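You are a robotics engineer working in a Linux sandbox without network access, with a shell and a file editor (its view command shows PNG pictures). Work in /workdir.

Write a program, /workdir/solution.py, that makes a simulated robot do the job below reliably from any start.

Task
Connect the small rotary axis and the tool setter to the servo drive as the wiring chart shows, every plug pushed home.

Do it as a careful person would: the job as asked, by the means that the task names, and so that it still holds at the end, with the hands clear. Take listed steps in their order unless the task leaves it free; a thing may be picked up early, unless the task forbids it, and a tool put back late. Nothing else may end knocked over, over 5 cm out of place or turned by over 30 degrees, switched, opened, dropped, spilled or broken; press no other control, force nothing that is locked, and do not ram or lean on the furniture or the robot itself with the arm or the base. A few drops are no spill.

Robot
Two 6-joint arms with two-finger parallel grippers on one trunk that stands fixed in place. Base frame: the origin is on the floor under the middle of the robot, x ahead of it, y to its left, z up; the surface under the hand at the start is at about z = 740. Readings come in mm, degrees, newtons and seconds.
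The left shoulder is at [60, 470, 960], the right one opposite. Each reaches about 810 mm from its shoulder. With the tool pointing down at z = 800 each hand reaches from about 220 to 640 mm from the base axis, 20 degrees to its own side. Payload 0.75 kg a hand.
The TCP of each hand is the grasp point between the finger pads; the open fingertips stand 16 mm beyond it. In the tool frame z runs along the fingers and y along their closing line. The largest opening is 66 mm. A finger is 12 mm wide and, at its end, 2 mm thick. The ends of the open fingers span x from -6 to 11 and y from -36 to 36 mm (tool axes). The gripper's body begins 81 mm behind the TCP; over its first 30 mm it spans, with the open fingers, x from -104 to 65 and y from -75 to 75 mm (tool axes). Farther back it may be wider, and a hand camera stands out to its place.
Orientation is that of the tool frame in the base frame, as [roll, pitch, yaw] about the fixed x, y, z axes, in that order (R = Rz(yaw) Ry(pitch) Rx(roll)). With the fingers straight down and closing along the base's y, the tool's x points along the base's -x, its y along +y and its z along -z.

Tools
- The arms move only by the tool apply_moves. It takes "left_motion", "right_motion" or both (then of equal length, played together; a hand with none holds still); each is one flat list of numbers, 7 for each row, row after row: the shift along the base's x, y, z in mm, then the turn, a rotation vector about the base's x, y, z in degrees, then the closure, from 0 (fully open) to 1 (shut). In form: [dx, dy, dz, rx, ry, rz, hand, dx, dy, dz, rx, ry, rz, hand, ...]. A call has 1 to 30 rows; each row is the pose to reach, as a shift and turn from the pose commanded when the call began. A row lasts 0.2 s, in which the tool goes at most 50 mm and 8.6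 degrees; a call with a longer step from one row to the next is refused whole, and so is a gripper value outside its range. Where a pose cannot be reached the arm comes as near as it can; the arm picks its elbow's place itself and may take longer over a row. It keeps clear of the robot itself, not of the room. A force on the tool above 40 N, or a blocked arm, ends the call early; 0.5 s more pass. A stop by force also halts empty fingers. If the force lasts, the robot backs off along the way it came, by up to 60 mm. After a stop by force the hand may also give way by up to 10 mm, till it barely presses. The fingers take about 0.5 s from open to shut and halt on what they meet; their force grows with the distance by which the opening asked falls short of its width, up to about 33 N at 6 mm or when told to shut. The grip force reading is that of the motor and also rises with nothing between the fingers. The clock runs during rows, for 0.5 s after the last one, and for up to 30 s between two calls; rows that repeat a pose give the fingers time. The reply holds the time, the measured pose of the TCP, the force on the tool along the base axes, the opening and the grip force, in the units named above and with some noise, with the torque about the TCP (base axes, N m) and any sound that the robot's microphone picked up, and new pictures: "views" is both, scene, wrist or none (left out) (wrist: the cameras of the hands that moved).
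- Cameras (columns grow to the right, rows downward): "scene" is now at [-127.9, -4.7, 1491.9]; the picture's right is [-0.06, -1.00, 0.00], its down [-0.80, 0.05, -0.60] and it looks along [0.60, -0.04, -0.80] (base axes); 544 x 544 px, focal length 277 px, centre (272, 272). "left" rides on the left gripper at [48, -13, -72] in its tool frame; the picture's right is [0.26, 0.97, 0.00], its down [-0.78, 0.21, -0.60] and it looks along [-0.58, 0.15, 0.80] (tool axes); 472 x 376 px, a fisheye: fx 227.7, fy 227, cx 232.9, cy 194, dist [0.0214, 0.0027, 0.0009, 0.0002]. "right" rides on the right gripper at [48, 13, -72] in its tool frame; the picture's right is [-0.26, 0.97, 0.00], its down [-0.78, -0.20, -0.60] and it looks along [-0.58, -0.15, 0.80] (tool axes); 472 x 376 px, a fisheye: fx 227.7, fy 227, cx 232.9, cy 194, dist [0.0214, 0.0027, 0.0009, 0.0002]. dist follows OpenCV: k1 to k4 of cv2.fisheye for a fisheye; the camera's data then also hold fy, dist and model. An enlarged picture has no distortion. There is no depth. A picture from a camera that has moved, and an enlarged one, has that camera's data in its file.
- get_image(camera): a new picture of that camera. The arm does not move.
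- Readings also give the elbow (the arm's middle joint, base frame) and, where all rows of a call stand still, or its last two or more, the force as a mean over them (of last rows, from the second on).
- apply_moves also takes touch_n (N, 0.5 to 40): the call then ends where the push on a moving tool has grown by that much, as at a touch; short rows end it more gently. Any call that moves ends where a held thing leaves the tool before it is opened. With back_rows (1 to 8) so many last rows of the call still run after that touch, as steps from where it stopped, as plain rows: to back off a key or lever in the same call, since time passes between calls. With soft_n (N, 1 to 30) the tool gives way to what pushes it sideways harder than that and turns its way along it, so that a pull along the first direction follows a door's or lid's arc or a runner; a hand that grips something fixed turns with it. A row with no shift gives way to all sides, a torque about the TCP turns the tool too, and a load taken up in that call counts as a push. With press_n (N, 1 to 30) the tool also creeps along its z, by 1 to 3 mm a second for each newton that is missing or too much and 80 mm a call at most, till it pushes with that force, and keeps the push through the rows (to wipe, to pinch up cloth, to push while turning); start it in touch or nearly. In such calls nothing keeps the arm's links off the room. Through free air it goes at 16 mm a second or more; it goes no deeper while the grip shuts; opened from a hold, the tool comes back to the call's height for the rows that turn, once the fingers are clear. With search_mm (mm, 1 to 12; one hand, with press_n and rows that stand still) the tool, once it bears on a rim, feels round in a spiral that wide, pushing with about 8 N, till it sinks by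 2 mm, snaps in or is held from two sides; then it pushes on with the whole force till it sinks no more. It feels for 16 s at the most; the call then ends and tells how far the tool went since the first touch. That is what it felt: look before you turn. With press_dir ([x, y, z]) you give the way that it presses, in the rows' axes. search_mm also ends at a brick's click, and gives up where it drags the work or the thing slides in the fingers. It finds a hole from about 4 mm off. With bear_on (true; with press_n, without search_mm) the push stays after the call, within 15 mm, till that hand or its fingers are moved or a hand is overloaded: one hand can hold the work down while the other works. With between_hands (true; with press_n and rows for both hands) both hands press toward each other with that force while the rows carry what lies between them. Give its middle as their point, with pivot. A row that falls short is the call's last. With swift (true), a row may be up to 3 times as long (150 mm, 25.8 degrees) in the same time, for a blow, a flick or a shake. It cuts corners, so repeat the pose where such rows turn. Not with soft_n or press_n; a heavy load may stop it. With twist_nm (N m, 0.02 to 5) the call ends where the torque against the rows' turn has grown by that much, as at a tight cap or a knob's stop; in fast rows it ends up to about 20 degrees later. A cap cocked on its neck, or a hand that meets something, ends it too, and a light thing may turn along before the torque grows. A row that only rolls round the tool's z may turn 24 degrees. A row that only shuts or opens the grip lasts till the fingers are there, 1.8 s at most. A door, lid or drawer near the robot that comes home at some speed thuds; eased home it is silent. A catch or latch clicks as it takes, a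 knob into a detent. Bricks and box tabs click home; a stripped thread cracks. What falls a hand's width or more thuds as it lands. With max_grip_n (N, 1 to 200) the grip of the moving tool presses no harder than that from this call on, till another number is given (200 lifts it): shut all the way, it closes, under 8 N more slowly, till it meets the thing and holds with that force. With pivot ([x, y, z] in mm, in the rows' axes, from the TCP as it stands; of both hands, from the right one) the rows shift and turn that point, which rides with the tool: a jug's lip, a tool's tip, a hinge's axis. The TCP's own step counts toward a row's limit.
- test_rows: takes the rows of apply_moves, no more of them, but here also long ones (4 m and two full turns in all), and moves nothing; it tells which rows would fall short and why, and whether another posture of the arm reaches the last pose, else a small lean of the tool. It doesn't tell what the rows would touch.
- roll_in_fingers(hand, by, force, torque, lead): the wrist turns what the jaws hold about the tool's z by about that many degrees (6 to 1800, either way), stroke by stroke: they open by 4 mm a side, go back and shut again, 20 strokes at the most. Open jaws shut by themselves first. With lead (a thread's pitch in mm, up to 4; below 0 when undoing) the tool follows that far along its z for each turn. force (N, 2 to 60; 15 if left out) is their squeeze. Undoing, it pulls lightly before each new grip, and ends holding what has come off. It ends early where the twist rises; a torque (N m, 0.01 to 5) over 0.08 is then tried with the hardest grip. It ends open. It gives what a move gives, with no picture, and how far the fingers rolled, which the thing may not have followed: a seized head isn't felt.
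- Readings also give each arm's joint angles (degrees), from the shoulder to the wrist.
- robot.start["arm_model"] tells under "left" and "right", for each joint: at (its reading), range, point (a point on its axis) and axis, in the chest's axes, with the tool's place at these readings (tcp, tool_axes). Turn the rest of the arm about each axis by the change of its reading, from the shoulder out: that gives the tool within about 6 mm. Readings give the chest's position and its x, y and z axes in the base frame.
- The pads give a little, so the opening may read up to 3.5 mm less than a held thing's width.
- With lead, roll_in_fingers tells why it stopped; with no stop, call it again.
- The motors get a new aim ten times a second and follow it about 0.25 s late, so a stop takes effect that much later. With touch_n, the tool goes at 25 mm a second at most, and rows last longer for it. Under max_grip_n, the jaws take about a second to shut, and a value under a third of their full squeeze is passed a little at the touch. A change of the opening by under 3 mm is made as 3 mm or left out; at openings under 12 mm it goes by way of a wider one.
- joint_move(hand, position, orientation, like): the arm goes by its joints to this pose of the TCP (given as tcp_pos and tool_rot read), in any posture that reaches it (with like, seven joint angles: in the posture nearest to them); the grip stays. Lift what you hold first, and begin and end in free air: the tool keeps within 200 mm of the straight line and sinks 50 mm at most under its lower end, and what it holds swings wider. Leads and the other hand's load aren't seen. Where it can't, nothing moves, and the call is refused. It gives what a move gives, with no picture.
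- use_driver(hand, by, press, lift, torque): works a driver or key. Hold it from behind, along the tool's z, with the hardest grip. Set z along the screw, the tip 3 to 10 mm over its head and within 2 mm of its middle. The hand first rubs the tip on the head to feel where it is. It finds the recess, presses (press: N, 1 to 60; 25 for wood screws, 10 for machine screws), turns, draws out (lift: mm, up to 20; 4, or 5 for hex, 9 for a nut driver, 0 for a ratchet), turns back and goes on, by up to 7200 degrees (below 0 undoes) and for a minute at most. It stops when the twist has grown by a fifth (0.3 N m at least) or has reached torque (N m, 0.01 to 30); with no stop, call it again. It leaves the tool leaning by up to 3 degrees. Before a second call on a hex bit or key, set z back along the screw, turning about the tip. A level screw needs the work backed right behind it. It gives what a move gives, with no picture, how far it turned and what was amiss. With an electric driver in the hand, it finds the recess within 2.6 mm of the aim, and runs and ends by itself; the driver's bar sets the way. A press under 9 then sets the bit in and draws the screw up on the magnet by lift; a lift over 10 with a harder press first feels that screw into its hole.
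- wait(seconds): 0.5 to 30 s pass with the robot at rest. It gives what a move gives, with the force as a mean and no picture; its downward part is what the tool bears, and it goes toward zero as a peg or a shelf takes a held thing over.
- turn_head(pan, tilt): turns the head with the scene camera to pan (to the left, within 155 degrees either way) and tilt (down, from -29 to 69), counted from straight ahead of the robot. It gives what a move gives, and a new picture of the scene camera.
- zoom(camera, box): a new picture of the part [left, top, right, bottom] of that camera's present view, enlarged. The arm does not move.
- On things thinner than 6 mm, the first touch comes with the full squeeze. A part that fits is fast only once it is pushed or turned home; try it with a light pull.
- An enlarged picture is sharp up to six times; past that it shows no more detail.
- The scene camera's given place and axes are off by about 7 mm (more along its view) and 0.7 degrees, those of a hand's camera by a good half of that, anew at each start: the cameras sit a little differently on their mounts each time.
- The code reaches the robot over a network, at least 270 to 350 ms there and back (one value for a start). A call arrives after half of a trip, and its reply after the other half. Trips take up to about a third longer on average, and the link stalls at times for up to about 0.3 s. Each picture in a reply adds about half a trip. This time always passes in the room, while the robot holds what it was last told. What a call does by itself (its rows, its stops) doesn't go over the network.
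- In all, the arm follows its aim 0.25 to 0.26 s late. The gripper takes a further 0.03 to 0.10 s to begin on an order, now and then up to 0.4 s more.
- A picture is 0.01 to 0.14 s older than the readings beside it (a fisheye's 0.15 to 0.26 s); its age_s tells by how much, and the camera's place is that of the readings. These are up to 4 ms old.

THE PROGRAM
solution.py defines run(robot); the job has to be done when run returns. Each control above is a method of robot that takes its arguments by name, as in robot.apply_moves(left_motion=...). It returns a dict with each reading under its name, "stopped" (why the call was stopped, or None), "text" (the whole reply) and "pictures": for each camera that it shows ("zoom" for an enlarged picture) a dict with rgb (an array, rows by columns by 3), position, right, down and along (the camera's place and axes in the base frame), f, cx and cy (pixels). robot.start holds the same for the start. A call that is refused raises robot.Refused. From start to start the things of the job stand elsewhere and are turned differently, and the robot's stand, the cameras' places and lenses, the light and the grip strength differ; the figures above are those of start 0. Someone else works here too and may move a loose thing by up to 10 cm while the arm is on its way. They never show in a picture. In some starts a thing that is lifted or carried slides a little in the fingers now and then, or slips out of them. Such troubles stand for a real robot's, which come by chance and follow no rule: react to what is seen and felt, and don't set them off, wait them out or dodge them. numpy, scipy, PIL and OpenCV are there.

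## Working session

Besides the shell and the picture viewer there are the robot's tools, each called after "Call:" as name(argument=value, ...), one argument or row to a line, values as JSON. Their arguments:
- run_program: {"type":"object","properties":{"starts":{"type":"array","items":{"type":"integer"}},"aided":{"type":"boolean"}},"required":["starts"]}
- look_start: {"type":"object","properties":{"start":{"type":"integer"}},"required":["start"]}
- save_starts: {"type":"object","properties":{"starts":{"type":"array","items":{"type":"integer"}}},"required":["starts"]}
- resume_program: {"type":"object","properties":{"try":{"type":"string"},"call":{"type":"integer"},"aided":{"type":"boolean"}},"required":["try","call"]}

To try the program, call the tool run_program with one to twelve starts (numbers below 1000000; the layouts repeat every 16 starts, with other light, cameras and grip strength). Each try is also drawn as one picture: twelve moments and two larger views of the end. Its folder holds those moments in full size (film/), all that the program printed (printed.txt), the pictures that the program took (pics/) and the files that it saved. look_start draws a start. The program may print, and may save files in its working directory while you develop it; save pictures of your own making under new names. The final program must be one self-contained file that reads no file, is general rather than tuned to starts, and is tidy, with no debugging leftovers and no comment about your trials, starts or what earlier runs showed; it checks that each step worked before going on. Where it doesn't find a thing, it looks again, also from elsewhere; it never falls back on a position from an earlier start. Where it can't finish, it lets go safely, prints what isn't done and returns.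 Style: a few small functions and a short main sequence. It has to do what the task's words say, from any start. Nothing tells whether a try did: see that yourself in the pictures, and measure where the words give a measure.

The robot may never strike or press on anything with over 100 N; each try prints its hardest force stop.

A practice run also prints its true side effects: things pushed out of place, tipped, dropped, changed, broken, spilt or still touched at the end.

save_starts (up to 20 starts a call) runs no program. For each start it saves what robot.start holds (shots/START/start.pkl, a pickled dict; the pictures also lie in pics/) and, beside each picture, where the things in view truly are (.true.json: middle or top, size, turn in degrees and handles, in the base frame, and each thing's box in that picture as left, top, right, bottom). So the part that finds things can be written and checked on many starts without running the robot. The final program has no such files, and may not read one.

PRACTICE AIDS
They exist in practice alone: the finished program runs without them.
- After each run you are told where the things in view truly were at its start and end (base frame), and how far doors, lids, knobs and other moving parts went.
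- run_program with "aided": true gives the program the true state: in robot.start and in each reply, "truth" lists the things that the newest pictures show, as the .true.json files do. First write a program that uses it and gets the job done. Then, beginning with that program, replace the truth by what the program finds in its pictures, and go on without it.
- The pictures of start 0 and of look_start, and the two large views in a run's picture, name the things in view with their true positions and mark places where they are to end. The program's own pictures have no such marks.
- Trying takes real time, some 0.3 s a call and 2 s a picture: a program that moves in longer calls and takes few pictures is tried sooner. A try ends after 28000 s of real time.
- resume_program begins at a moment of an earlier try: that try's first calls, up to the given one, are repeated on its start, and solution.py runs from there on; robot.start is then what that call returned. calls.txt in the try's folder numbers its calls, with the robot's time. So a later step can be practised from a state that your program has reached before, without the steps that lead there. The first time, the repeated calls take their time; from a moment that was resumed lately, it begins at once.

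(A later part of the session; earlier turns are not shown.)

Call:
run_program(
  starts=[52,53,55,57,58,63,49,51,54,56,60,62],
  aided=true,
)

```text
start 52: the program ran to its end; ended at 614 s after 347 calls; force stops 0; side effects: none; picture: runs/031_start52/film.png
truly, at the start (base frame, mm): orange lead middle [332.0, 29.0, 745.0]; orange plug middle [339.0, 270.0, 749.0], turned -6.0 degrees; orange plug middle [333.0, -210.0, 748.0], turned 0.0 degrees; green lead middle [340.0, 131.0, 743.0]; green plug middle [300.0, 369.0, 748.0], turned 11.0 degrees; green plug middle [378.0, -106.0, 748.0], turned 4.0 degrees; blue lead middle [532.0, 2.0, 743.0]; blue plug middle [537.0, 246.0, 748.0], turned -4.0 degrees; blue plug middle [538.0, -241.0, 748.0], turned 0.0 degrees; yellow lead middle [520.0, 238.0, 744.0]; yellow plug middle [508.0, 65.0, 748.0], turned 8.0 degrees
truly, at the end (base frame, mm): orange lead middle [438.0, 12.0, 761.0]; orange plug middle [537.0, 79.0, 788.0], turned -85.0 degrees; orange plug middle [537.0, -110.0, 789.0], turned 84.0 degrees; green lead middle [448.0, 9.0, 766.0]; green plug middle [537.0, 186.0, 789.0], turned -96.0 degrees; green plug middle [537.0, -164.0, 789.0], turned 85.0 degrees; blue lead middle [422.0, 35.0, 756.0]; blue plug middle [536.0, 134.0, 788.0], turned -93.0 degrees; blue plug middle [537.0, -56.0, 789.0], turned 82.0 degrees; yellow lead middle [478.0, 301.0, 755.0]; yellow plug middle [537.0, 241.0, 788.0], turned 89.0 degrees; rest pad middle [427.0, -577.0, 761.0], turned -90.0 degrees; stepped top jaw middle [393.0, 595.0, 760.0], turned 3.0 degrees; heel post middle [427.0, -619.0, 771.0], turned -90.0 degrees; locating pin middle [473.0, -577.0, 769.0], turned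 -90.0 degrees; stepped top jaw middle [478.0, 595.0, 760.0], turned -4.0 degrees
All seven plugs are home.

start 53: the program ran to its end; ended at 650 s after 389 calls; force stops 0; side effects: none; picture: runs/031_start53/film.png
truly, at the start (base frame, mm): orange lead middle [293.0, 72.0, 743.0]; orange plug middle [298.0, 314.0, 748.0], turned -1.0 degrees; orange plug middle [289.0, -171.0, 748.0], turned -1.0 degrees; green lead middle [382.0, -26.0, 743.0]; green plug middle [327.0, 210.0, 748.0], turned 13.0 degrees; green plug middle [436.0, -262.0, 748.0], turned 13.0 degrees; blue lead middle [480.0, -102.0, 743.0]; blue plug middle [488.0, 140.0, 748.0], turned -2.0 degrees; blue plug middle [472.0, -345.0, 748.0], turned -2.0 degrees; yellow lead middle [446.0, 181.0, 744.0]; yellow plug middle [435.0, 17.0, 748.0], turned -4.0 degrees; wiring chart middle [728.0, -12.0, 873.0], turned -87.0 degrees
truly, at the end (base frame, mm): orange lead middle [367.0, -129.0, 759.0]; orange plug middle [487.0, -20.0, 788.0], turned -94.0 degrees; orange plug middle [487.0, -210.0, 788.0], turned 94.0 degrees; green lead middle [409.0, -90.0, 757.0]; green plug middle [487.0, 86.0, 788.0], turned -89.0 degrees; green plug middle [487.0, -264.0, 789.0], turned 83.0 degrees; blue lead middle [367.0, -71.0, 759.0]; blue plug middle [487.0, 34.0, 788.0], turned -91.0 degrees; blue plug middle [487.0, -156.0, 787.0], turned 99.0 degrees; yellow lead middle [435.0, 224.0, 753.0]; yellow plug middle [487.0, 142.0, 789.0], turned 86.0 degrees; stepped top jaw middle [343.0, 495.0, 760.0], turned 3.0 degrees; master jaw middle [335.0, 580.0, 759.0], turned -6.0 degrees; stepped top jaw middle [428.0, 495.0, 760.0], turned -4.0 degrees; master jaw middle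 [420.0, 580.0, 759.0], turned 7.0 degrees; rest pad middle [377.0, -677.0, 761.0], turned -90.0 degrees
a plug was not carried freely: stopped in row 5 (right hand): the held thing left the tool; the commanded pose is now the measured one
All seven plugs are home.

start 55: the program ran to its end; ended at 849 s after 523 calls; force stops 0; side effects: none; picture: runs/031_start55/film.png
truly, at the start (base frame, mm): orange lead middle [250.0, -103.0, 743.0]; orange plug middle [240.0, 139.0, 748.0], turned 2.0 degrees; orange plug middle [260.0, -345.0, 748.0], turned 2.0 degrees; green lead middle [451.0, -101.0, 743.0]; green plug middle [471.0, 141.0, 748.0], turned -5.0 degrees; green plug middle [430.0, -343.0, 748.0], turned -5.0 degrees; blue lead middle [352.0, -70.0, 743.0]; blue plug middle [316.0, 170.0, 748.0], turned 8.0 degrees; blue plug middle [388.0, -310.0, 748.0], turned 8.0 degrees; yellow lead middle [449.0, 120.0, 744.0]; yellow plug middle [433.0, -47.0, 748.0], turned -1.0 degrees; wiring chart middle [727.0, -32.0, 873.0], turned -93.0 degrees; stepped top jaw middle [343.0, 445.0, 760.0], turned 3.0 degrees
truly, at the end (base frame, mm): orange lead middle [365.0, -178.0, 763.0]; orange plug middle [487.0, -70.0, 788.0], turned -92.0 degrees; orange plug middle [487.0, -260.0, 789.0], turned 83.0 degrees; green lead middle [422.0, -135.0, 761.0]; green plug middle [487.0, 38.0, 789.0], turned -93.0 degrees; green plug middle [487.0, -314.0, 788.0], turned 88.0 degrees; blue lead middle [367.0, -130.0, 761.0]; blue plug middle [485.0, -16.0, 788.0], turned -93.0 degrees; blue plug middle [487.0, -206.0, 788.0], turned 88.0 degrees; yellow lead middle [434.0, 175.0, 753.0]; yellow plug middle [487.0, 92.0, 787.0], turned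 94.0 degrees; stepped top jaw middle [343.0, 445.0, 760.0], turned 3.0 degrees; master jaw middle [335.0, 530.0, 759.0], turned -6.0 degrees; stepped top jaw middle [428.0, 445.0, 760.0], turned -4.0 degrees; master jaw middle [420.0, 530.0, 759.0], turned 7.0 degrees; stepped top jaw middle [513.0, 445.0, 760.0], turned 9.0 degrees
a plug was not carried freely: stopped in row 5 (left hand): the held thing left the tool; the commanded pose is now the measured one
the green plug has moved too far in the fingers
a plug was not carried freely: stopped in row 5 (left hand): the held thing left the tool; the commanded pose is now the measured one
All seven plugs are home.

start 57: the program ran to its end; ended at 675 s after 420 calls; force stops 0; side effects: none; picture: runs/031_start57/film.png
truly, at the start (base frame, mm): orange lead middle [261.0, 28.0, 743.0]; orange plug middle [272.0, 270.0, 748.0], turned -3.0 degrees; orange plug middle [250.0, -214.0, 748.0], turned -3.0 degrees; green lead middle [404.0, 100.0, 744.0]; green plug middle [359.0, 333.0, 748.0], turned 18.0 degrees; green plug middle [456.0, -130.0, 748.0], turned 12.0 degrees; blue lead middle [414.0, -4.0, 743.0]; blue plug middle [407.0, 232.0, 748.0], turned 8.0 degrees; blue plug middle [399.0, -242.0, 748.0], turned 0.0 degrees; yellow lead middle [467.0, 194.0, 744.0]; yellow plug middle [448.0, 23.0, 748.0], turned -6.0 degrees
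truly, at the end (base frame, mm): orange lead middle [367.0, -81.0, 759.0]; orange plug middle [486.0, 29.0, 789.0], turned -97.0 degrees; orange plug middle [487.0, -160.0, 789.0], turned 84.0 degrees; green lead middle [407.0, -43.0, 757.0]; green plug middle [487.0, 136.0, 789.0], turned -93.0 degrees; green plug middle [487.0, -214.0, 787.0], turned 96.0 degrees; blue lead middle [418.0, -39.0, 772.0]; blue plug middle [487.0, 83.0, 788.0], turned -91.0 degrees; blue plug middle [487.0, -106.0, 789.0], turned 83.0 degrees; yellow lead middle [432.0, 243.0, 753.0]; yellow plug middle [487.0, 191.0, 787.0], turned 91.0 degrees; stepped top jaw middle [343.0, 545.0, 760.0], turned 3.0 degrees; master jaw middle [335.0, 630.0, 759.0], turned -6.0 degrees; stepped top jaw middle [428.0, 545.0, 760.0], turned -4.0 degrees; rest pad middle [377.0, -627.0, 761.0], turned -90.0 degrees; locating pin middle [423.0, -627.0, 769.0], turned -90.0 degrees
the left hand did not get a grip
a plug was not carried freely: stopped in row 5 (right hand): the held thing left the tool; the commanded pose is now the measured one
All seven plugs are home.

start 58: the program ran to its end; ended at 570 s after 349 calls; force stops 0; side effects: none; picture: runs/031_start58/film.png
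truly, at the start (base frame, mm): orange lead middle [322.0, 172.0, 743.0]; orange plug middle [389.0, 405.0, 748.0], turned -16.0 degrees; orange plug middle [257.0, -61.0, 748.0], turned -15.0 degrees; green lead middle [326.0, 77.0, 744.0]; green plug middle [323.0, 318.0, 748.0], turned 8.0 degrees; green plug middle [321.0, -165.0, 748.0], turned 0.0 degrees; blue lead middle [418.0, 35.0, 743.0]; blue plug middle [456.0, 275.0, 748.0], turned -9.0 degrees; blue plug middle [381.0, -204.0, 748.0], turned -9.0 degrees; yellow lead middle [463.0, 261.0, 747.0]; yellow plug middle [480.0, 96.0, 748.0], turned 7.0 degrees
truly, at the end (base frame, mm): orange lead middle [366.0, -28.0, 760.0]; orange plug middle [487.0, 79.0, 789.0], turned -101.0 degrees; orange plug middle [487.0, -111.0, 789.0], turned 80.0 degrees; green lead middle [404.0, 9.0, 763.0]; green plug middle [486.0, 187.0, 789.0], turned -98.0 degrees; green plug middle [487.0, -164.0, 788.0], turned 89.0 degrees; blue lead middle [388.0, 14.0, 759.0]; blue plug middle [487.0, 133.0, 789.0], turned -90.0 degrees; blue plug middle [487.0, -56.0, 789.0], turned 85.0 degrees; yellow lead middle [432.0, 320.0, 755.0]; yellow plug middle [486.0, 241.0, 789.0], turned 82.0 degrees; rest pad middle [377.0, -577.0, 761.0], turned -90.0 degrees; heel post middle [377.0, -619.0, 771.0], turned -90.0 degrees; locating pin middle [423.0, -577.0, 769.0], turned -90.0 degrees; stepped top jaw middle [343.0, 595.0, 760.0], turned 3.0 degrees; pin holder middle [400.0, -640.0, 748.0], turned -90.0 degrees
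All seven plugs are home.

start 63: the program ran to its end; ended at 651 s after 365 calls; force stops 0; side effects: none; picture: runs/031_start63/film.png
truly, at the start (base frame, mm): orange lead middle [341.0, 65.0, 743.0]; orange plug middle [346.0, 307.0, 748.0], turned -1.0 degrees; orange plug middle [336.0, -178.0, 748.0], turned -1.0 degrees; green lead middle [493.0, 180.0, 743.0]; green plug middle [476.0, 422.0, 748.0], turned 4.0 degrees; green plug middle [507.0, -61.0, 748.0], turned 6.0 degrees; blue lead middle [501.0, -6.0, 744.0]; blue plug middle [458.0, 227.0, 748.0], turned 5.0 degrees; blue plug middle [541.0, -242.0, 748.0], turned 10.0 degrees; yellow lead middle [533.0, 243.0, 744.0]; yellow plug middle [545.0, 72.0, 748.0], turned 0.0 degrees; locating pin middle [427.0, -703.0, 769.0], turned -90.0 degrees; heel post middle [427.0, -619.0, 771.0], turned -90.0 degrees; heel post middle [473.0, -703.0, 771.0], turned -90.0 degrees; rest pad middle [427.0, -577.0, 761.0], turned -90.0 degrees; pin holder middle [450.0, -640.0, 748.0], turned -90.0 degrees
truly, at the end (base frame, mm): orange lead middle [417.0, -30.0, 759.0]; orange plug middle [537.0, 78.0, 788.0], turned -89.0 degrees; orange plug middle [537.0, -110.0, 789.0], turned 86.0 degrees; green lead middle [456.0, 14.0, 760.0]; green plug middle [537.0, 187.0, 789.0], turned -94.0 degrees; blue lead middle [443.0, 63.0, 759.0]; blue plug middle [537.0, 133.0, 788.0], turned 92.0 degrees; blue plug middle [537.0, -56.0, 787.0], turned -84.0 degrees; yellow lead middle [480.0, 315.0, 756.0]; yellow plug middle [537.0, 241.0, 788.0], turned 88.0 degrees; rest pad middle [427.0, -577.0, 761.0], turned -90.0 degrees; heel post middle [427.0, -619.0, 771.0], turned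 -90.0 degrees; stepped top jaw middle [393.0, 595.0, 760.0], turned 3.0 degrees; locating pin middle [473.0, -577.0, 769.0], turned -90.0 degrees; pin holder middle [450.0, -640.0, 748.0], turned -90.0 degrees; stepped top jaw middle [478.0, 595.0, 760.0], turned -4.0 degrees
the left hand did not get a grip
the left hand did not get a grip
the left hand did not get a grip
All seven plugs are home.

start 49: the program ran to its end; ended at 563 s after 362 calls; force stops 0; side effects: none; picture: runs/031_start49/film.png
truly, at the start (base frame, mm): orange lead middle [235.0, 22.0, 743.0]; orange plug middle [234.0, 265.0, 748.0], turned 0.0 degrees; orange plug middle [237.0, -220.0, 748.0], turned 0.0 degrees; green lead middle [275.0, 109.0, 743.0]; green plug middle [271.0, 351.0, 748.0], turned 1.0 degrees; green plug middle [280.0, -134.0, 748.0], turned 1.0 degrees; blue lead middle [383.0, 130.0, 743.0]; blue plug middle [384.0, 373.0, 748.0], turned 0.0 degrees; blue plug middle [382.0, -112.0, 748.0], turned 0.0 degrees; yellow lead middle [390.0, 243.0, 746.0]; yellow plug middle [389.0, 87.0, 748.0], turned -2.0 degrees; wiring chart middle [675.0, -5.0, 873.0], turned -86.0 degrees
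truly, at the end (base frame, mm): orange lead middle [316.0, -81.0, 761.0]; orange plug middle [437.0, 29.0, 789.0], turned -91.0 degrees; orange plug middle [437.0, -160.0, 788.0], turned -87.0 degrees; green lead middle [351.0, -42.0, 765.0]; green plug middle [437.0, 137.0, 789.0], turned -95.0 degrees; green plug middle [437.0, -214.0, 787.0], turned 96.0 degrees; blue lead middle [319.0, -23.0, 755.0]; blue plug middle [437.0, 83.0, 788.0], turned -90.0 degrees; blue plug middle [437.0, -106.0, 787.0], turned 92.0 degrees; yellow lead middle [383.0, 272.0, 756.0]; yellow plug middle [437.0, 191.0, 789.0], turned 87.0 degrees; stepped top jaw middle [293.0, 545.0, 760.0], turned 3.0 degrees; stepped top jaw middle [378.0, 545.0, 760.0], turned -4.0 degrees; rest pad middle [327.0, -627.0, 761.0], turned -90.0 degrees; locating pin middle [373.0, -627.0, 769.0], turned -90.0 degrees; master jaw middle [285.0, 630.0, 759.0], turned -6.0 degrees
All seven plugs are home.

start 51: the program ran to its end; ended at 474 s after 277 calls; force stops 0; side effects: none; picture: runs/031_start51/film.png
truly, at the start (base frame, mm): orange lead middle [301.0, 37.0, 743.0]; orange plug middle [304.0, 280.0, 748.0], turned -1.0 degrees; orange plug middle [298.0, -205.0, 748.0], turned -1.0 degrees; green lead middle [375.0, 20.0, 743.0]; green plug middle [361.0, 262.0, 748.0], turned 3.0 degrees; green plug middle [388.0, -222.0, 748.0], turned 3.0 degrees; blue lead middle [454.0, 61.0, 743.0]; blue plug middle [452.0, 303.0, 748.0], turned 0.0 degrees; blue plug middle [455.0, -182.0, 748.0], turned 0.0 degrees; yellow lead middle [498.0, 218.0, 744.0]; yellow plug middle [477.0, 51.0, 748.0], turned -3.0 degrees
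truly, at the end (base frame, mm): orange lead middle [417.0, -68.0, 761.0]; orange plug middle [537.0, 29.0, 789.0], turned -91.0 degrees; orange plug middle [537.0, -160.0, 789.0], turned 78.0 degrees; green lead middle [452.0, -40.0, 767.0]; green plug middle [537.0, 137.0, 789.0], turned -99.0 degrees; green plug middle [537.0, -214.0, 788.0], turned 86.0 degrees; blue lead middle [419.0, -28.0, 757.0]; blue plug middle [537.0, 83.0, 788.0], turned -94.0 degrees; blue plug middle [537.0, -106.0, 789.0], turned 84.0 degrees; yellow lead middle [482.0, 268.0, 756.0]; yellow plug middle [537.0, 191.0, 789.0], turned 83.0 degrees; stepped top jaw middle [393.0, 545.0, 760.0], turned 3.0 degrees; rest pad middle [427.0, -627.0, 761.0], turned -90.0 degrees; heel post middle [427.0, -669.0, 771.0], turned -90.0 degrees; master jaw middle [385.0, 630.0, 759.0], turned -6.0 degrees; stepped top jaw middle [478.0, 545.0, 760.0], turned -4.0 degrees
All seven plugs are home.

start 54: the program ran to its end; ended at 718 s after 462 calls; force stops 1, the hardest at 52 N; side effects: none; picture: runs/031_start54/film.png
truly, at the start (base frame, mm): orange lead middle [261.0, 52.0, 743.0]; orange plug middle [271.0, 294.0, 748.0], turned -2.0 degrees; orange plug middle [250.0, -190.0, 748.0], turned -2.0 degrees; green lead middle [406.0, 123.0, 744.0]; green plug middle [374.0, 355.0, 748.0], turned 11.0 degrees; green plug middle [467.0, -96.0, 748.0], turned 22.0 degrees; blue lead middle [418.0, -38.0, 744.0]; blue plug middle [385.0, 188.0, 748.0], turned -18.0 degrees; blue plug middle [472.0, -269.0, 748.0], turned 11.0 degrees; yellow lead middle [454.0, 250.0, 744.0]; yellow plug middle [490.0, 102.0, 748.0], turned 23.0 degrees
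truly, at the end (base frame, mm): orange lead middle [367.0, -78.0, 758.0]; orange plug middle [487.0, 29.0, 789.0], turned -95.0 degrees; orange plug middle [487.0, -160.0, 787.0], turned 96.0 degrees; green lead middle [412.0, -35.0, 759.0]; green plug middle [487.0, 137.0, 788.0], turned -90.0 degrees; green plug middle [487.0, -214.0, 789.0], turned 89.0 degrees; blue lead middle [382.0, -2.0, 762.0]; blue plug middle [487.0, 83.0, 788.0], turned 87.0 degrees; blue plug middle [487.0, -106.0, 788.0], turned -90.0 degrees; yellow lead middle [439.0, 280.0, 757.0]; yellow plug middle [486.0, 191.0, 789.0], turned -83.0 degrees; stepped top jaw middle [343.0, 545.0, 760.0], turned 3.0 degrees; rest pad middle [377.0, -627.0, 761.0], turned -90.0 degrees; locating pin middle [423.0, -627.0, 769.0], turned -90.0 degrees; heel post middle [377.0, -669.0, 771.0], turned -90.0 degrees; stepped top jaw middle [428.0, 545.0, 760.0], turned -4.0 degrees
the blue cable slipped out of the fingers
All seven plugs are home.

start 56: the program ran to its end; ended at 858 s after 544 calls; force stops 0; side effects: none; picture: runs/031_start56/film.png
truly, at the start (base frame, mm): orange lead middle [277.0, 121.0, 743.0]; orange plug middle [266.0, 363.0, 748.0], turned 3.0 degrees; orange plug middle [287.0, -122.0, 748.0], turned 2.0 degrees; green lead middle [291.0, 12.0, 744.0]; green plug middle [327.0, 250.0, 748.0], turned -9.0 degrees; green plug middle [249.0, -225.0, 748.0], turned -6.0 degrees; blue lead middle [356.0, -28.0, 743.0]; blue plug middle [373.0, 214.0, 748.0], turned -4.0 degrees; blue plug middle [338.0, -270.0, 748.0], turned -4.0 degrees; yellow lead middle [462.0, 220.0, 744.0]; yellow plug middle [464.0, 55.0, 748.0], turned -6.0 degrees
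truly, at the end (base frame, mm): orange lead middle [365.0, -65.0, 761.0]; orange plug middle [486.0, 30.0, 789.0], turned -93.0 degrees; orange plug middle [487.0, -161.0, 789.0], turned -83.0 degrees; green lead middle [401.0, -43.0, 764.0]; green plug middle [487.0, 137.0, 788.0], turned -89.0 degrees; green plug middle [487.0, -214.0, 788.0], turned -89.0 degrees; blue lead middle [370.0, -21.0, 755.0]; blue plug middle [487.0, 84.0, 788.0], turned -70.0 degrees; blue plug middle [487.0, -106.0, 788.0], turned 91.0 degrees; yellow lead middle [434.0, 271.0, 755.0]; yellow plug middle [487.0, 191.0, 788.0], turned 91.0 degrees; rest pad middle [377.0, -627.0, 761.0], turned -90.0 degrees; stepped top jaw middle [343.0, 545.0, 760.0], turned 3.0 degrees; heel post middle [377.0, -669.0, 771.0], turned -90.0 degrees; locating pin middle [423.0, -627.0, 769.0], turned -90.0 degrees; stepped top jaw middle [428.0, 545.0, 760.0], turned -4.0 degrees
the green plug did not go home
the green plug is not where it was
the orange plug has moved too far in the fingers
All seven plugs are home.

start 60: the program ran to its end; ended at 536 s after 338 calls; force stops 0; side effects: none; picture: runs/031_start60/film.png
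truly, at the start (base frame, mm): orange lead middle [242.0, 50.0, 743.0]; orange plug middle [239.0, 293.0, 748.0], turned 1.0 degrees; orange plug middle [245.0, -192.0, 748.0], turned 1.0 degrees; green lead middle [354.0, 156.0, 743.0]; green plug middle [369.0, 396.0, 748.0], turned -4.0 degrees; green plug middle [333.0, -84.0, 748.0], turned -4.0 degrees; blue lead middle [360.0, 70.0, 744.0]; blue plug middle [318.0, 307.0, 748.0], turned 11.0 degrees; blue plug middle [397.0, -168.0, 748.0], turned 10.0 degrees; yellow lead middle [470.0, 265.0, 744.0]; yellow plug middle [482.0, 99.0, 748.0], turned -2.0 degrees; stepped top jaw middle [343.0, 595.0, 760.0], turned 3.0 degrees
truly, at the end (base frame, mm): orange lead middle [367.0, -20.0, 759.0]; orange plug middle [487.0, 79.0, 788.0], turned -90.0 degrees; orange plug middle [487.0, -110.0, 788.0], turned 87.0 degrees; green lead middle [402.0, 7.0, 766.0]; green plug middle [487.0, 187.0, 789.0], turned -96.0 degrees; green plug middle [487.0, -164.0, 788.0], turned 87.0 degrees; blue lead middle [369.0, 22.0, 756.0]; blue plug middle [487.0, 133.0, 788.0], turned -89.0 degrees; blue plug middle [487.0, -56.0, 788.0], turned 96.0 degrees; yellow lead middle [435.0, 321.0, 753.0]; yellow plug middle [487.0, 241.0, 789.0], turned 85.0 degrees; rest pad middle [377.0, -577.0, 761.0], turned -90.0 degrees; heel post middle [377.0, -619.0, 771.0], turned -90.0 degrees; stepped top jaw middle [343.0, 595.0, 760.0], turned 3.0 degrees; locating pin middle [423.0, -577.0, 769.0], turned -90.0 degrees; stepped top jaw middle [428.0, 595.0, 760.0], turned -4.0 degrees
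All seven plugs are home.

start 62: the program ran to its end; ended at 645 s after 418 calls; force stops 0; side effects: none; picture: runs/031_start62/film.png
truly, at the start (base frame, mm): orange lead middle [291.0, -5.0, 743.0]; orange plug middle [339.0, 233.0, 748.0], turned -11.0 degrees; orange plug middle [244.0, -242.0, 748.0], turned -11.0 degrees; green lead middle [372.0, -5.0, 743.0]; green plug middle [409.0, 232.0, 748.0], turned -6.0 degrees; green plug middle [329.0, -242.0, 748.0], turned -9.0 degrees; blue lead middle [371.0, -114.0, 744.0]; blue plug middle [369.0, 125.0, 748.0], turned -6.0 degrees; blue plug middle [364.0, -355.0, 748.0], turned 0.0 degrees; yellow lead middle [443.0, 144.0, 744.0]; yellow plug middle [435.0, -14.0, 748.0], turned -7.0 degrees; wiring chart middle [729.0, -72.0, 873.0], turned -88.0 degrees
truly, at the end (base frame, mm): orange lead middle [366.0, -156.0, 757.0]; orange plug middle [487.0, -70.0, 787.0], turned -91.0 degrees; orange plug middle [488.0, -260.0, 788.0], turned -91.0 degrees; green lead middle [406.0, -138.0, 771.0]; green plug middle [487.0, 37.0, 789.0], turned 90.0 degrees; green plug middle [488.0, -314.0, 788.0], turned 90.0 degrees; blue lead middle [381.0, -136.0, 758.0]; blue plug middle [487.0, -17.0, 788.0], turned -89.0 degrees; blue plug middle [487.0, -206.0, 788.0], turned 87.0 degrees; yellow lead middle [435.0, 169.0, 753.0]; yellow plug middle [487.0, 91.0, 789.0], turned 88.0 degrees; stepped top jaw middle [343.0, 445.0, 760.0], turned 3.0 degrees; master jaw middle [335.0, 530.0, 759.0], turned -6.0 degrees; stepped top jaw middle [428.0, 445.0, 760.0], turned -4.0 degrees; master jaw middle [420.0, 530.0, 759.0], turned 7.0 degrees; stepped top jaw middle [513.0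, 446.0, 760.0], turned 9.0 degrees
All seven plugs are home.
```

```bash
cd /workdir; cat dev/sum.sh; dev/sum.sh 031_start55 | cut -c1-200
```

```text
#!/bin/bash
# summary of a run's log
for d in "$@"; do echo "== $d"; grep 'PLUG\|TOW\|JOINT\|SETBACK\|CHECK\|CRASH\|PUSH\|INSPECT\|  miss \[\|gripped\|  held' /workdir/runs/$d/log.txt | awk '/^  miss/{printf " m%s", substr($0,8); next} /gripped/{printf " G%s", substr($0,11,16); next} /^  held/{printf " h(%d,%d,%.0f r%d)", $2,$3,$5,$7; next} /^PUSH/{printf "\n   PUSH %s %s %s st%s", $2,$3,$5,$7; next} /^INSPECT/{printf " home=%s %s", $4,$5; next} {printf "\n%s", $0}' | tr -s ' ' | cut -c1-230; echo; done
== 031_start55

PLUG yellow [433.2 -56.6 748.3] left along -5 tilt 30 roll 12 m[ 2.1 -2.2 -0.2] G[ 4.8 0.3 11. ] h(-6,30,11 r0) h(-6,30,11 r0)
 PUSH yellow left True st0 home=True 10.75
TOW green [473.4 143.2 748.3] left at [466. 43.8 742. ] -90.00 tilt 15 roll 18 by [-75 -96 0] 0.00
PLUG orange [ 256.7 -352.4 748.3] right along -9 tilt 25 roll 0 m[ 1.4 -2.2 -0.2] G[3.4 0.5 8.8] [-
PLUG orange [241.7 143.4 748.3] left along -9 tilt 25 roll 18 m[0.6 2.5 2. ] G[ 5.5 -0.8 13.4]
SETBACK a plug was not carried freely: stopped in row 5 (left hand): the held thing left the tool; the commanded pose is now the measured one
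PLUG orange [ 267.4 -353.7 748.3] right along -9 tilt 25 roll 0 m[ 0.4 -2.3 0.1] G[3.3 0.6 8.5] [-
PLUG orange [237.5 128.2 748.3] left along -9 tilt 25 roll 18 m[0.6 3.6 2.9] G[ 5.9 -0.4 14.2] h(-10,24,8 r0) h(-14,24,14 r-35) h(-10,21,9 r0)
 PUSH orange right True st0 home=True 10.75 h(-14,24,15 r-35)
 PUSH orange left True st0 home=True 11.25
PLUG blue [ 385.5 -318.3 748.3] right along -9 tilt 25 roll 0 m[ 1.8 -3.1 -0.6] G[3.4 0.7 8.8] [-
PLUG blue [318. 173.2 748.3] left along -9 tilt 25 roll 0 m[0.8 1. 1. ] G[ 3.8 -0.7 9.6] h(-6,25,8 r0) h(-5,16,15 r-20) h(-6,25,9 r0)
 PUSH blue right True st0 home=True 10.75 h(-5,16,15 r-20)
 PUSH blue left False st12 home=True 13.25
PLUG green [ 439.2 -391.6 748.3] right along -9 tilt 13 roll 12 m[ 1.4 -0.8 -1.6] G[ 4.1 0.8 11.5]
PLUG green [406. 46.7 748.3] left along -9 tilt 13 roll -12 m[-0.7 3.5 -0.3] G[ 4.3 -0.6 12.4] h(-9,14,10 r0) h(-9,4,13 r-10) h(-9,13,11 r0)
 PUSH green right True st0 home=True 11.00 h(-9,5,14 r-10)
 PUSH green left False st25
SETBACK the green plug has moved too far in the fingers
TOW green [245.5 8.6 748.3] right at [220.1 -26.2 742. ] 59.71 tilt 0 roll 30 by [ 50 -32 0] 0.00
PLUG green [311.3 -9.4 748.3] left along -9 tilt 25 roll 0 m[ 2.3 2.2 -0. ] G[ 3.9 -0.1 9.6]
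SETBACK a plug was not carried freely: stopped in row 5 (left hand): the held thing left the tool; the commanded pose is now the measured one
PLUG green [310.1 3.5 748.3] left along -9 tilt 25 roll 0 m[2.1 2.4 0.1] G[ 3.7 -0. 9.4] h(-7,20,11 r-5) h(-7,21,11 r-5)
 PUSH green left True st11 home=True 11.00
```

```bash
cd /workdir; for s in 53 55 57; do grep -B7 "SETBACK a plug was not carried" runs/031_start$s/log.txt | cut -c1-220; echo; done
```

```text
  miss [ 1.1 -1.2  2.6]
    l t: 358.8 by [-0. -0. -0.] [0. 0. 0.] p [324.5 185.1 760.8] F [-0.6  0.1 -0.5] gap 20.20 0.00
    l t: 360.0 by [-0. -0. -0.] [0. 0. 0.] p [324.1 184.9 760.6] F [ 0.5 -2.   0.3] gap 15.40 29.60
  fit_plug #82 green [320.  192.7 749.3] 105.07 -0.47 score 0.76 share 0.77 
  gripped [ 4.2  1.9 10.4] [-90.1  -1.   43.3] 15.40
    r t: 363.6 by [-29.4   0.   95. ] [0. 0. 0.] p [ 401.9 -277.6  846.3] F [-0.1 -0.3  0.5] gap 0.00 21.80 stopped in row 5 (right hand): the held thing left the tool; the commanded pose is now the
    l t: 363.6 by [10.  0. 95.] [0. 0. 0.] p [332.  188.4 843.7] F [ 1.7 -1.1 -1. ] gap 15.40 29.70 stopped in row 5 (right hand): the held thing left the tool; the commanded pose is now the
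SETBACK a plug was not carried freely: stopped in row 5 (right hand): the held thing left the tool; the commanded pose is now the measured one

  miss [0.6 2.5 2. ]
    l t: 189.4 by [-0.  -0.  -3.7] [0. 0. 0.] p [249.6 133.3 757.6] F [ 0.1 -0.4  0.6] gap 20.10 0.00
    l t: 191.1 by [-0.  -0.  -3.7] [0. 0. 0.] p [249.7 133.5 757.3] F [-1.4  0.7  5.7] gap 15.30 32.80
  fit_plug #42 orange [245.7 146.  743.1] 91.37 -0.50 score 0.84 share 0.74 
  gripped [ 5.5 -0.8 13.4] [-91.2  -0.3  41. ] 15.30
    r t: 194.3 by [10.  0. 95.] [0. 0. 0.] p [ 270.3 -349.8  842.9] F [ 0.1  0.1 -2.6] gap 15.30 33.70 stopped in row 5 (left hand): the held thing left the tool; the commanded pose is now the 
    l t: 194.3 by [10.  0. 95.] [0. 0. 0.] p [256.3 136.1 833.6] F [-1.3 -1.5 -1.2] gap 0.00 25.60 stopped in row 5 (left hand): the held thing left the tool; the commanded pose is now the 
SETBACK a plug was not carried freely: stopped in row 5 (left hand): the held thing left the tool; the commanded pose is now the measured one
--
  fit_plug #177 green [311.   -9.9 745.4] 17.93 -0.19 score 0.89 share 0.87 
  miss [ 2.3  2.2 -0. ]
    l t: 753.4 by [-0.  -0.  -0.1] [0. 0. 0.] p [304.5 -14.  755.6] F [ 0.  -3.4  1.4] gap 20.40 0.50
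    l t: 754.7 by [-0.  -0.  -0.1] [0. 0. 0.] p [304.5 -13.8 755.6] F [ 0.6 -3.2  0.5] gap 15.60 32.80
  fit_plug #178 green [311.9 -11.7 745.3] 17.18 -0.03 score 0.86 share 0.75 
  gripped [ 3.9 -0.1  9.6] [-89.5  -0.9  44.5] 15.60
    l t: 757.8 by [10.  0. 95.] [0. 0. 0.] p [313.6 -10.4 832.4] F [-0.3  0.  -2.1] gap 0.00 22.70 stopped in row 5 (left hand): the held thing left the tool; the commanded pose is now the 
SETBACK a plug was not carried freely: stopped in row 5 (left hand): the held thing left the tool; the commanded pose is now the measured one

  miss [-3.   1.8  1.1]
    l t: 207.0 by [-0.  -0.  -0.1] [0. 0. 0.] p [390.5 123.7 761.4] F [-0.6  1.1  0.7] gap 20.30 0.00
    l t: 208.2 by [-0.  -0.  -0.1] [0. 0. 0.] p [390.6 123.6 761.4] F [-0.7  1.3  0.2] gap 15.50 21.70
  fit_plug #47 blue [398.8 135.3 754.9] 55.41 6.31 score 0.86 share 0.71 
  gripped [ 2.8 -0.1  7.5] [-90.5  -1.9  42.6] 15.50
    r t: 211.9 by [-16.   0.  95.] [0. 0. 0.] p [ 389.  -249.9  845. ] F [ 0.2  0.2 -0.6] gap 0.00 15.10 stopped in row 5 (right hand): the held thing left the tool; the commanded pose is now the
    l t: 211.9 by [-9.2  0.  95. ] [0. 0. 0.] p [381.9 123.9 845.3] F [0.1 0.9 0.6] gap 15.50 21.70 stopped in row 5 (right hand): the held thing left the tool; the commanded pose is now the
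SETBACK a plug was not carried freely: stopped in row 5 (right hand): the held thing left the tool; the commanded pose is now the measured one
```

```bash
cd /workdir; grep -h "^PUSH" runs/03[01]*/log.txt | awk '{print $5}' | sort | uniq -c; grep -A6 "^PUSH.*False" runs/0{26,27,28,29,30,31}*/log.txt | grep "PUSH\|INSPECT" | cut -c1-200; grep -B48 -A8 "^PUSH blue left clicked False" runs/031_start55/log.txt | grep -v fit_ | cut -c1-200
```

```text
     15 False
    148 True
runs/026_start32/log.txt:PUSH yellow left clicked False steps 31 travel 18.59 most 29.50 pin [10.9  3.3 -1.1] lever 33.67
runs/026_start37/log.txt:PUSH orange left clicked False steps 31 travel 17.00 most 31.60 pin [9.  0.2 1.6] lever 30.46
runs/026_start39/log.txt:PUSH orange left clicked False steps 31 travel 19.00 most 30.00 pin [ 9.2  1.  -0.2] lever 32.51
runs/026_start39/log.txt:PUSH blue left clicked False steps 0 travel 4.75 most 11.20 pin [ -1.3 -10.4   1.4] lever 31.32
runs/027_start45/log.txt:PUSH yellow left clicked False steps 25 travel 11.40 most 29.90 pin [4.5 0.3 0.9] lever 30.22
runs/027_start45/log.txt:PUSH blue left clicked False steps 18 travel 16.91 most 28.90 pin [10.4  0.5  0.5] lever 27.78
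runs/030_start48/log.txt:PUSH orange left clicked False steps 0 travel 1.19 most 16.60 pin [ -5.6   1.4 -11.1] lever 33.35
runs/030_start48/log.txt:PUSH blue left clicked False steps 0 travel 6.46 most 16.20 pin [ 0.9 -8.3  4.2] lever 28.77
runs/030_start50/log.txt:PUSH yellow left clicked False steps 0 travel 6.25 most 12.60 pin [ 0.5  3.8 -6.4] lever 26.45
runs/030_start53/log.txt:PUSH green right clicked False steps 14 travel 18.40 most 26.20 pin [10.5  0.4  0. ] lever 30.21
runs/030_start55/log.txt:PUSH green right clicked False steps 25 travel 12.33 most 30.50 pin [ 5.4 -2.1  2.5] lever 27.69
runs/030_start58/log.txt:PUSH yellow left clicked False steps 23 travel 15.84 most 28.90 pin [10.2  2.3  0.9] lever 29.30
runs/031_start49/log.txt:PUSH blue left clicked False steps 0 travel 2.53 most 7.90 pin [ -2.7   4.7 -11. ] lever 32.43
runs/031_start52/log.txt:PUSH yellow left clicked False steps 0 travel 5.84 most 9.10 pin [ -1.5   9.4 -10.7] lever 28.58
runs/031_start55/log.txt:PUSH blue left clicked False steps 12 travel 18.00 most 28.90 pin [ 9.5  0.2 -1.2] lever 26.22
runs/031_start55/log.txt-INSPECT blue left True 13.25
runs/031_start55/log.txt:PUSH green left clicked False steps 25 travel 13.51 most 33.80 pin [ 6.   0.4 -1.2] lever 30.43
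runs/031_start56/log.txt:PUSH green right clicked False steps 2 travel 12.31 most 16.80 pin [5.1 5.2 1.1] lever 27.66
runs/031_start56/log.txt:PUSH green right clicked False steps 11 travel 7.24 most 9.60 pin [-0.7  5.5  3.1] lever 27.40
runs/031_start56/log.txt:PUSH green right clicked False steps 3 travel 2.19 most 11.10 pin [-5.4 -4.2 -3.2] lever 26.38
runs/031_start56/log.txt:PUSH orange left clicked False steps 13 travel 18.97 most 28.20 pin [11.4  0.1  0.1] lever 28.70
runs/031_start56/log.txt-INSPECT orange left True 11.75
runs/031_start60/log.txt:PUSH blue right clicked False steps 13 travel 15.25 most 28.80 pin [9.4 2.6 1. ] lever 30.80
runs/031_start60/log.txt-INSPECT blue right True 11.25
  tip-ring [-20.3   0.5  -0.6] angle [-0.1 -0.1]
    l t: 442.6 by [ 8.3 -0.4  0.6] [-0.  -0.1  0.1] p [467.3 -13.4 800.1] F [-3.6  4.   0.6] gap 15.60 32.90
  tip-ring [-11.2  -0.3   0.2] angle [-0.1 -0.1]
    l t: 445.1 by [ 6.2  0.4 -0.2] [0. 0. 0.] p [472.8 -12.9 800. ] F [-3.6  3.9  0.5] gap 15.60 33.50
  final miss [ 0.7 -0.1 -0.1]
    l t: 455.1 by [0. 0. 0.] [0. 0. 0.] p [487.6 -13.7 799.7] F [-1.9  2.4  2.8] gap 15.60 33.50 the left tool went since the first touch: [5.7, 0.3, 0.7] stopped in row 1 (left hand): it sank and bea
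  push 0 pin [ 7.   0.1 -0.7] e [0.2 0.2] lever 26.12
    l t: 457.4 by [3.2 2.1 0.7] [0. 0. 0.] p [487.6 -13.4 799.8] F [-3.3  2.   0.4] gap 15.60 33.00
  push 1 pin [ 6.8  0.4 -0.7] e [0.1 0.1] lever 25.93
    l t: 459.8 by [3.2 2.  0.6] [0. 0. 0.] p [487.6 -13.  800.3] F [-4.8  3.2 -4.9] gap 15.60 32.60
  push 2 pin [ 6.7  0.4 -0.7] e [-0.2 -0.3] lever 26.06
    l t: 462.0 by [3.2 1.8 0.3] [0. 0. 0.] p [487.7 -13.  800.4] F [-7.1  3.7 -3.5] gap 15.60 33.20
  push 3 pin [ 6.8  0.4 -0.6] e [-0.2 -0.3] lever 26.06
    l t: 464.3 by [3.2 1.7 0.3] [0. 0. 0.] p [487.8 -12.9 800.5] F [-9.9  4.3 -2.8] gap 15.60 32.70
  push 4 pin [ 6.8  0.5 -0.7] e [-0.3 -0.4] lever 26.07
    l t: 466.6 by [3.2 1.7 0.2] [0. 0. 0.] p [488.1 -12.9 800.5] F [-13.    6.9  -1.1] gap 15.60 32.80
  push 5 pin [ 7.   0.7 -0.8] e [-0.4 -0.6] lever 26.09
    l t: 468.8 by [3.2 1.6 0. ] [0. 0. 0.] p [488.  -12.7 800.5] F [-16.    8.4   0. ] gap 15.60 33.00
  push 6 pin [ 7.2  0.3 -0.8] e [-0.5 -0.7] lever 26.45
    l t: 471.0 by [ 3.2  1.5 -0. ] [0. 0. 0.] p [488.5 -12.8 800.5] F [-19.6  10.5   1.7] gap 15.60 33.00
  push 7 pin [ 7.5  0.6 -1. ] e [-0.4 -0.8] lever 26.32
    l t: 473.1 by [ 3.2  1.6 -0.1] [0. 0. 0.] p [489.  -12.9 800.2] F [-19.5  10.1   1.7] gap 15.60 33.20
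  push 8 pin [ 8.6  0.5 -0.8] e [-0.5 -0.8] lever 26.97
    l t: 475.4 by [ 3.2  1.5 -0.2] [0. 0. 0.] p [490.5 -12.8 800.6] F [-25.1  12.9   3.4] gap 15.60 32.70
  push 9 pin [ 9.1  0.4 -1. ] e [-0.2 -1. ] lever 26.02
    l t: 477.5 by [ 2.2  1.2 -0.4] [0. 0. 0.] p [490.6 -12.9 800.6] F [-26.6  12.2   4. ] gap 15.60 32.50
  push 10 pin [ 9.2  0.6 -1.3] e [-0.1 -1.2] lever 26.02
    l t: 479.8 by [ 0.3  0.1 -0.9] [0. 0. 0.] p [490.7 -13.  800.7] F [-28.9  14.3   5.4] gap 15.60 33.10
  push 11 pin [ 9.5  0.3 -1.1] e [-0.  -1.2] lever 26.30
    l t: 482.0 by [-2.5 -1.6 -1.4] [0. 0. 0.] p [490.8 -13.  800.6] F [-23.    9.2  11.1] gap 15.60 33.20
  push 12 pin [ 9.5  0.2 -1.2] e [ 0.  -1.3] lever 26.22
PUSH blue left clicked False steps 12 travel 18.00 most 28.90 pin [ 9.5  0.2 -1.2] lever 26.22
    l t: 484.2 by [-13.3  -4.8  -4. ] [0. 0. 0.] p [490.9 -13.6 799. ] F [-9.1  1.5 11.5] gap 15.60 32.90
    l t: 485.4 by [-6.3 -3.3 -1.3] [0. 0. 0.] p [490.6 -13.6 798.9] F [-3.7 -2.2  9.1] gap 15.60 32.90
    l t: 486.5 by [0. 0. 0.] [0. 0. 0.] p [490.9 -12.6 796.5] F [-2.6 -3.   4.6] gap 28.60 0.00
    l t: 488.0 by [-12.7  18.6  60.2] [0. 0. 0.] p [483.7   9.6 839.9] F [ 3.8 -4.2 -1.2] gap 28.60 0.10
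INSPECT blue left True 13.25
    l t: 492.9 by [-203.8  460.3  220.1] [18.8 13.5 -0.9] p [ 286.2  466.4 1084.1] F [ 0.2  0.3 -2.2] gap 28.60 0.00
  sockets [ 83.5 -17.8  88.   83.7  89.4  86.7 -18.3] [-1.8 -0.   1.8  0.  -0.9 -1.8 -0. ]
```

```bash
cd /workdir; ls runs/031_start55 runs/031_start55/film; head -5 runs/031_start55/calls.txt | cut -c1-300; grep "sockets" runs/031_start55/log.txt | cut -c1-200
```

```text
runs/031_start55:
calls.txt
film
film.png
log.txt
out.pkl
pics
printed.txt
solution.py

runs/031_start55/film:
00_0s.png
01_25s.png
02_68s.png
03_100s.png
04_160s.png
05_200s.png
06_279s.png
07_350s.png
08_493s.png
09_613s.png
10_799s.png
11_849s.png
1 2.9 s apply_moves
2 4.9 s apply_moves
3 6.4 s turn_head
4 7.0 s zoom
5 7.7 s zoom
  sockets [-13.9 -17.5 -16.7 -16.7 -18.7 -17.5 -18.3] [-0. -0. -0. -0. -0. -0. -0.]
  sockets [ 82.8 -17.6 -16.7 -16.7 -18.7 -17.5 -18.3] [-1.8 -0.  -0.  -0.  -0.  -0.  -0. ]
  sockets [ 82.9 -17.8 -16.7 -16.7 -18.7 -17.5 -18.3] [-1.8 -0.  -0.  -0.  -0.  -0.  -0. ]
  sockets [ 82.9 -17.8 -16.7 -16.7 -18.7 -17.5 -18.3] [-1.8 -0.  -0.  -0.  -0.  -0.  -0. ]
  sockets [ 83.1 -17.8 -16.7  83.5 -18.7  86.6 -18.3] [-1.8 -0.  -0.   0.  -0.  -2.7 -0. ]
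  sockets [ 83.5 -17.8  88.   83.7  89.4  86.7 -18.3] [-1.8 -0.   1.8  0.  -0.9 -1.8 -0. ]
  sockets [ 81.9 -17.8  87.9  83.7  90.1  86.6  89.9] [ 0.  -0.   1.8  0.  -0.9 -1.8 -0.9]
  sockets [ 81.8 -17.8  88.   83.5  90.4  86.2  90.1] [ 0.  -0.   1.8  0.  -0.9 -1.8 -0.9]
  sockets [ 82.5 -17.8  88.2  83.1  90.7  86.5  90. ] [ 0.  -0.   0.9  0.  -0.9 -1.8 -0.9]
  sockets [82.6 86.7 89.2 82.9 90.8 86.7 91. ] [ 0.  -0.8  1.8  0.  -0.9 -1.8 -0.9]
```

```bash
cd /workdir; cat dev/t37.py; python3 dev/t37.py '031*' | cut -c1-200 | head -70
```

```text
import sys,glob,re,numpy as np
R=[]
for d in sorted(sum([glob.glob('/workdir/runs/'+p) for p in sys.argv[1:]],[])):
    try: L=open(d+'/log.txt').read().split('\n')
    except: continue
    h=None; G={}; plan={}
    for i,l in enumerate(L):
        w=l.split()
        if l.startswith('PLUG'): hand=l.split(']')[1].split()[0]; plan[hand]=(w[-3],w[-1])
        if l.startswith('  held'): h=(float(w[1]),float(w[2]),float(w[4]),int(w[6]))
        if l.startswith('PUSH'):
            nxt=[x for x in L[i+1:i+12] if x.startswith('INSPECT')]
            R.append((d[-11:],w[1],w[2],plan.get(w[2]),h,bool(nxt),int(w[6])))
print(len(R),'pushes')
for r in R:
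    if not r[5]: print('FAIL',*r)
for name,k,bins in (('tilt',1,(0,10,16,22,28,45)),('depth',2,(0,7,11,12.5,13.5,20)),('along',0,(-20,-12,-6,1))):
    for a,b in zip(bins,bins[1:]):
        q=[r for r in R if a<=r[4][k]<b]; print(name,a,b,len(q),'failed',sum(not r[5] for r in q),'steps>10',sum(r[6]>10 for r in q))
91 pushes
FAIL 031_start49 blue left ('25', '-12') (-10.55, 25.39, 12.0, 0) False 0
FAIL 031_start52 yellow left ('25', '18') (-8.06, 27.59, 13.93, 0) False 0
FAIL 031_start55 green left ('13', '-12') (-9.49, 5.64, 13.8, -10) False 25
FAIL 031_start56 green right ('25', '-12') (-7.95, 22.09, 16.61, 0) False 2
FAIL 031_start56 green right ('25', '-12') (-7.03, 28.12, 16.59, 0) False 11
FAIL 031_start56 green right ('25', '-12') (-6.1, 32.0, 16.87, 0) False 3
tilt 0 10 1 failed 1 steps>10 1
tilt 10 16 7 failed 0 steps>10 0
tilt 16 22 7 failed 0 steps>10 2
tilt 22 28 70 failed 3 steps>10 9
tilt 28 45 6 failed 2 steps>10 2
depth 0 7 1 failed 0 steps>10 0
depth 7 11 56 failed 0 steps>10 9
depth 11 12.5 18 failed 1 steps>10 1
depth 12.5 13.5 3 failed 0 steps>10 0
depth 13.5 20 13 failed 5 steps>10 4
along -20 -12 7 failed 0 steps>10 1
along -12 -6 79 failed 6 steps>10 11
along -6 1 5 failed 0 steps>10 2
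```

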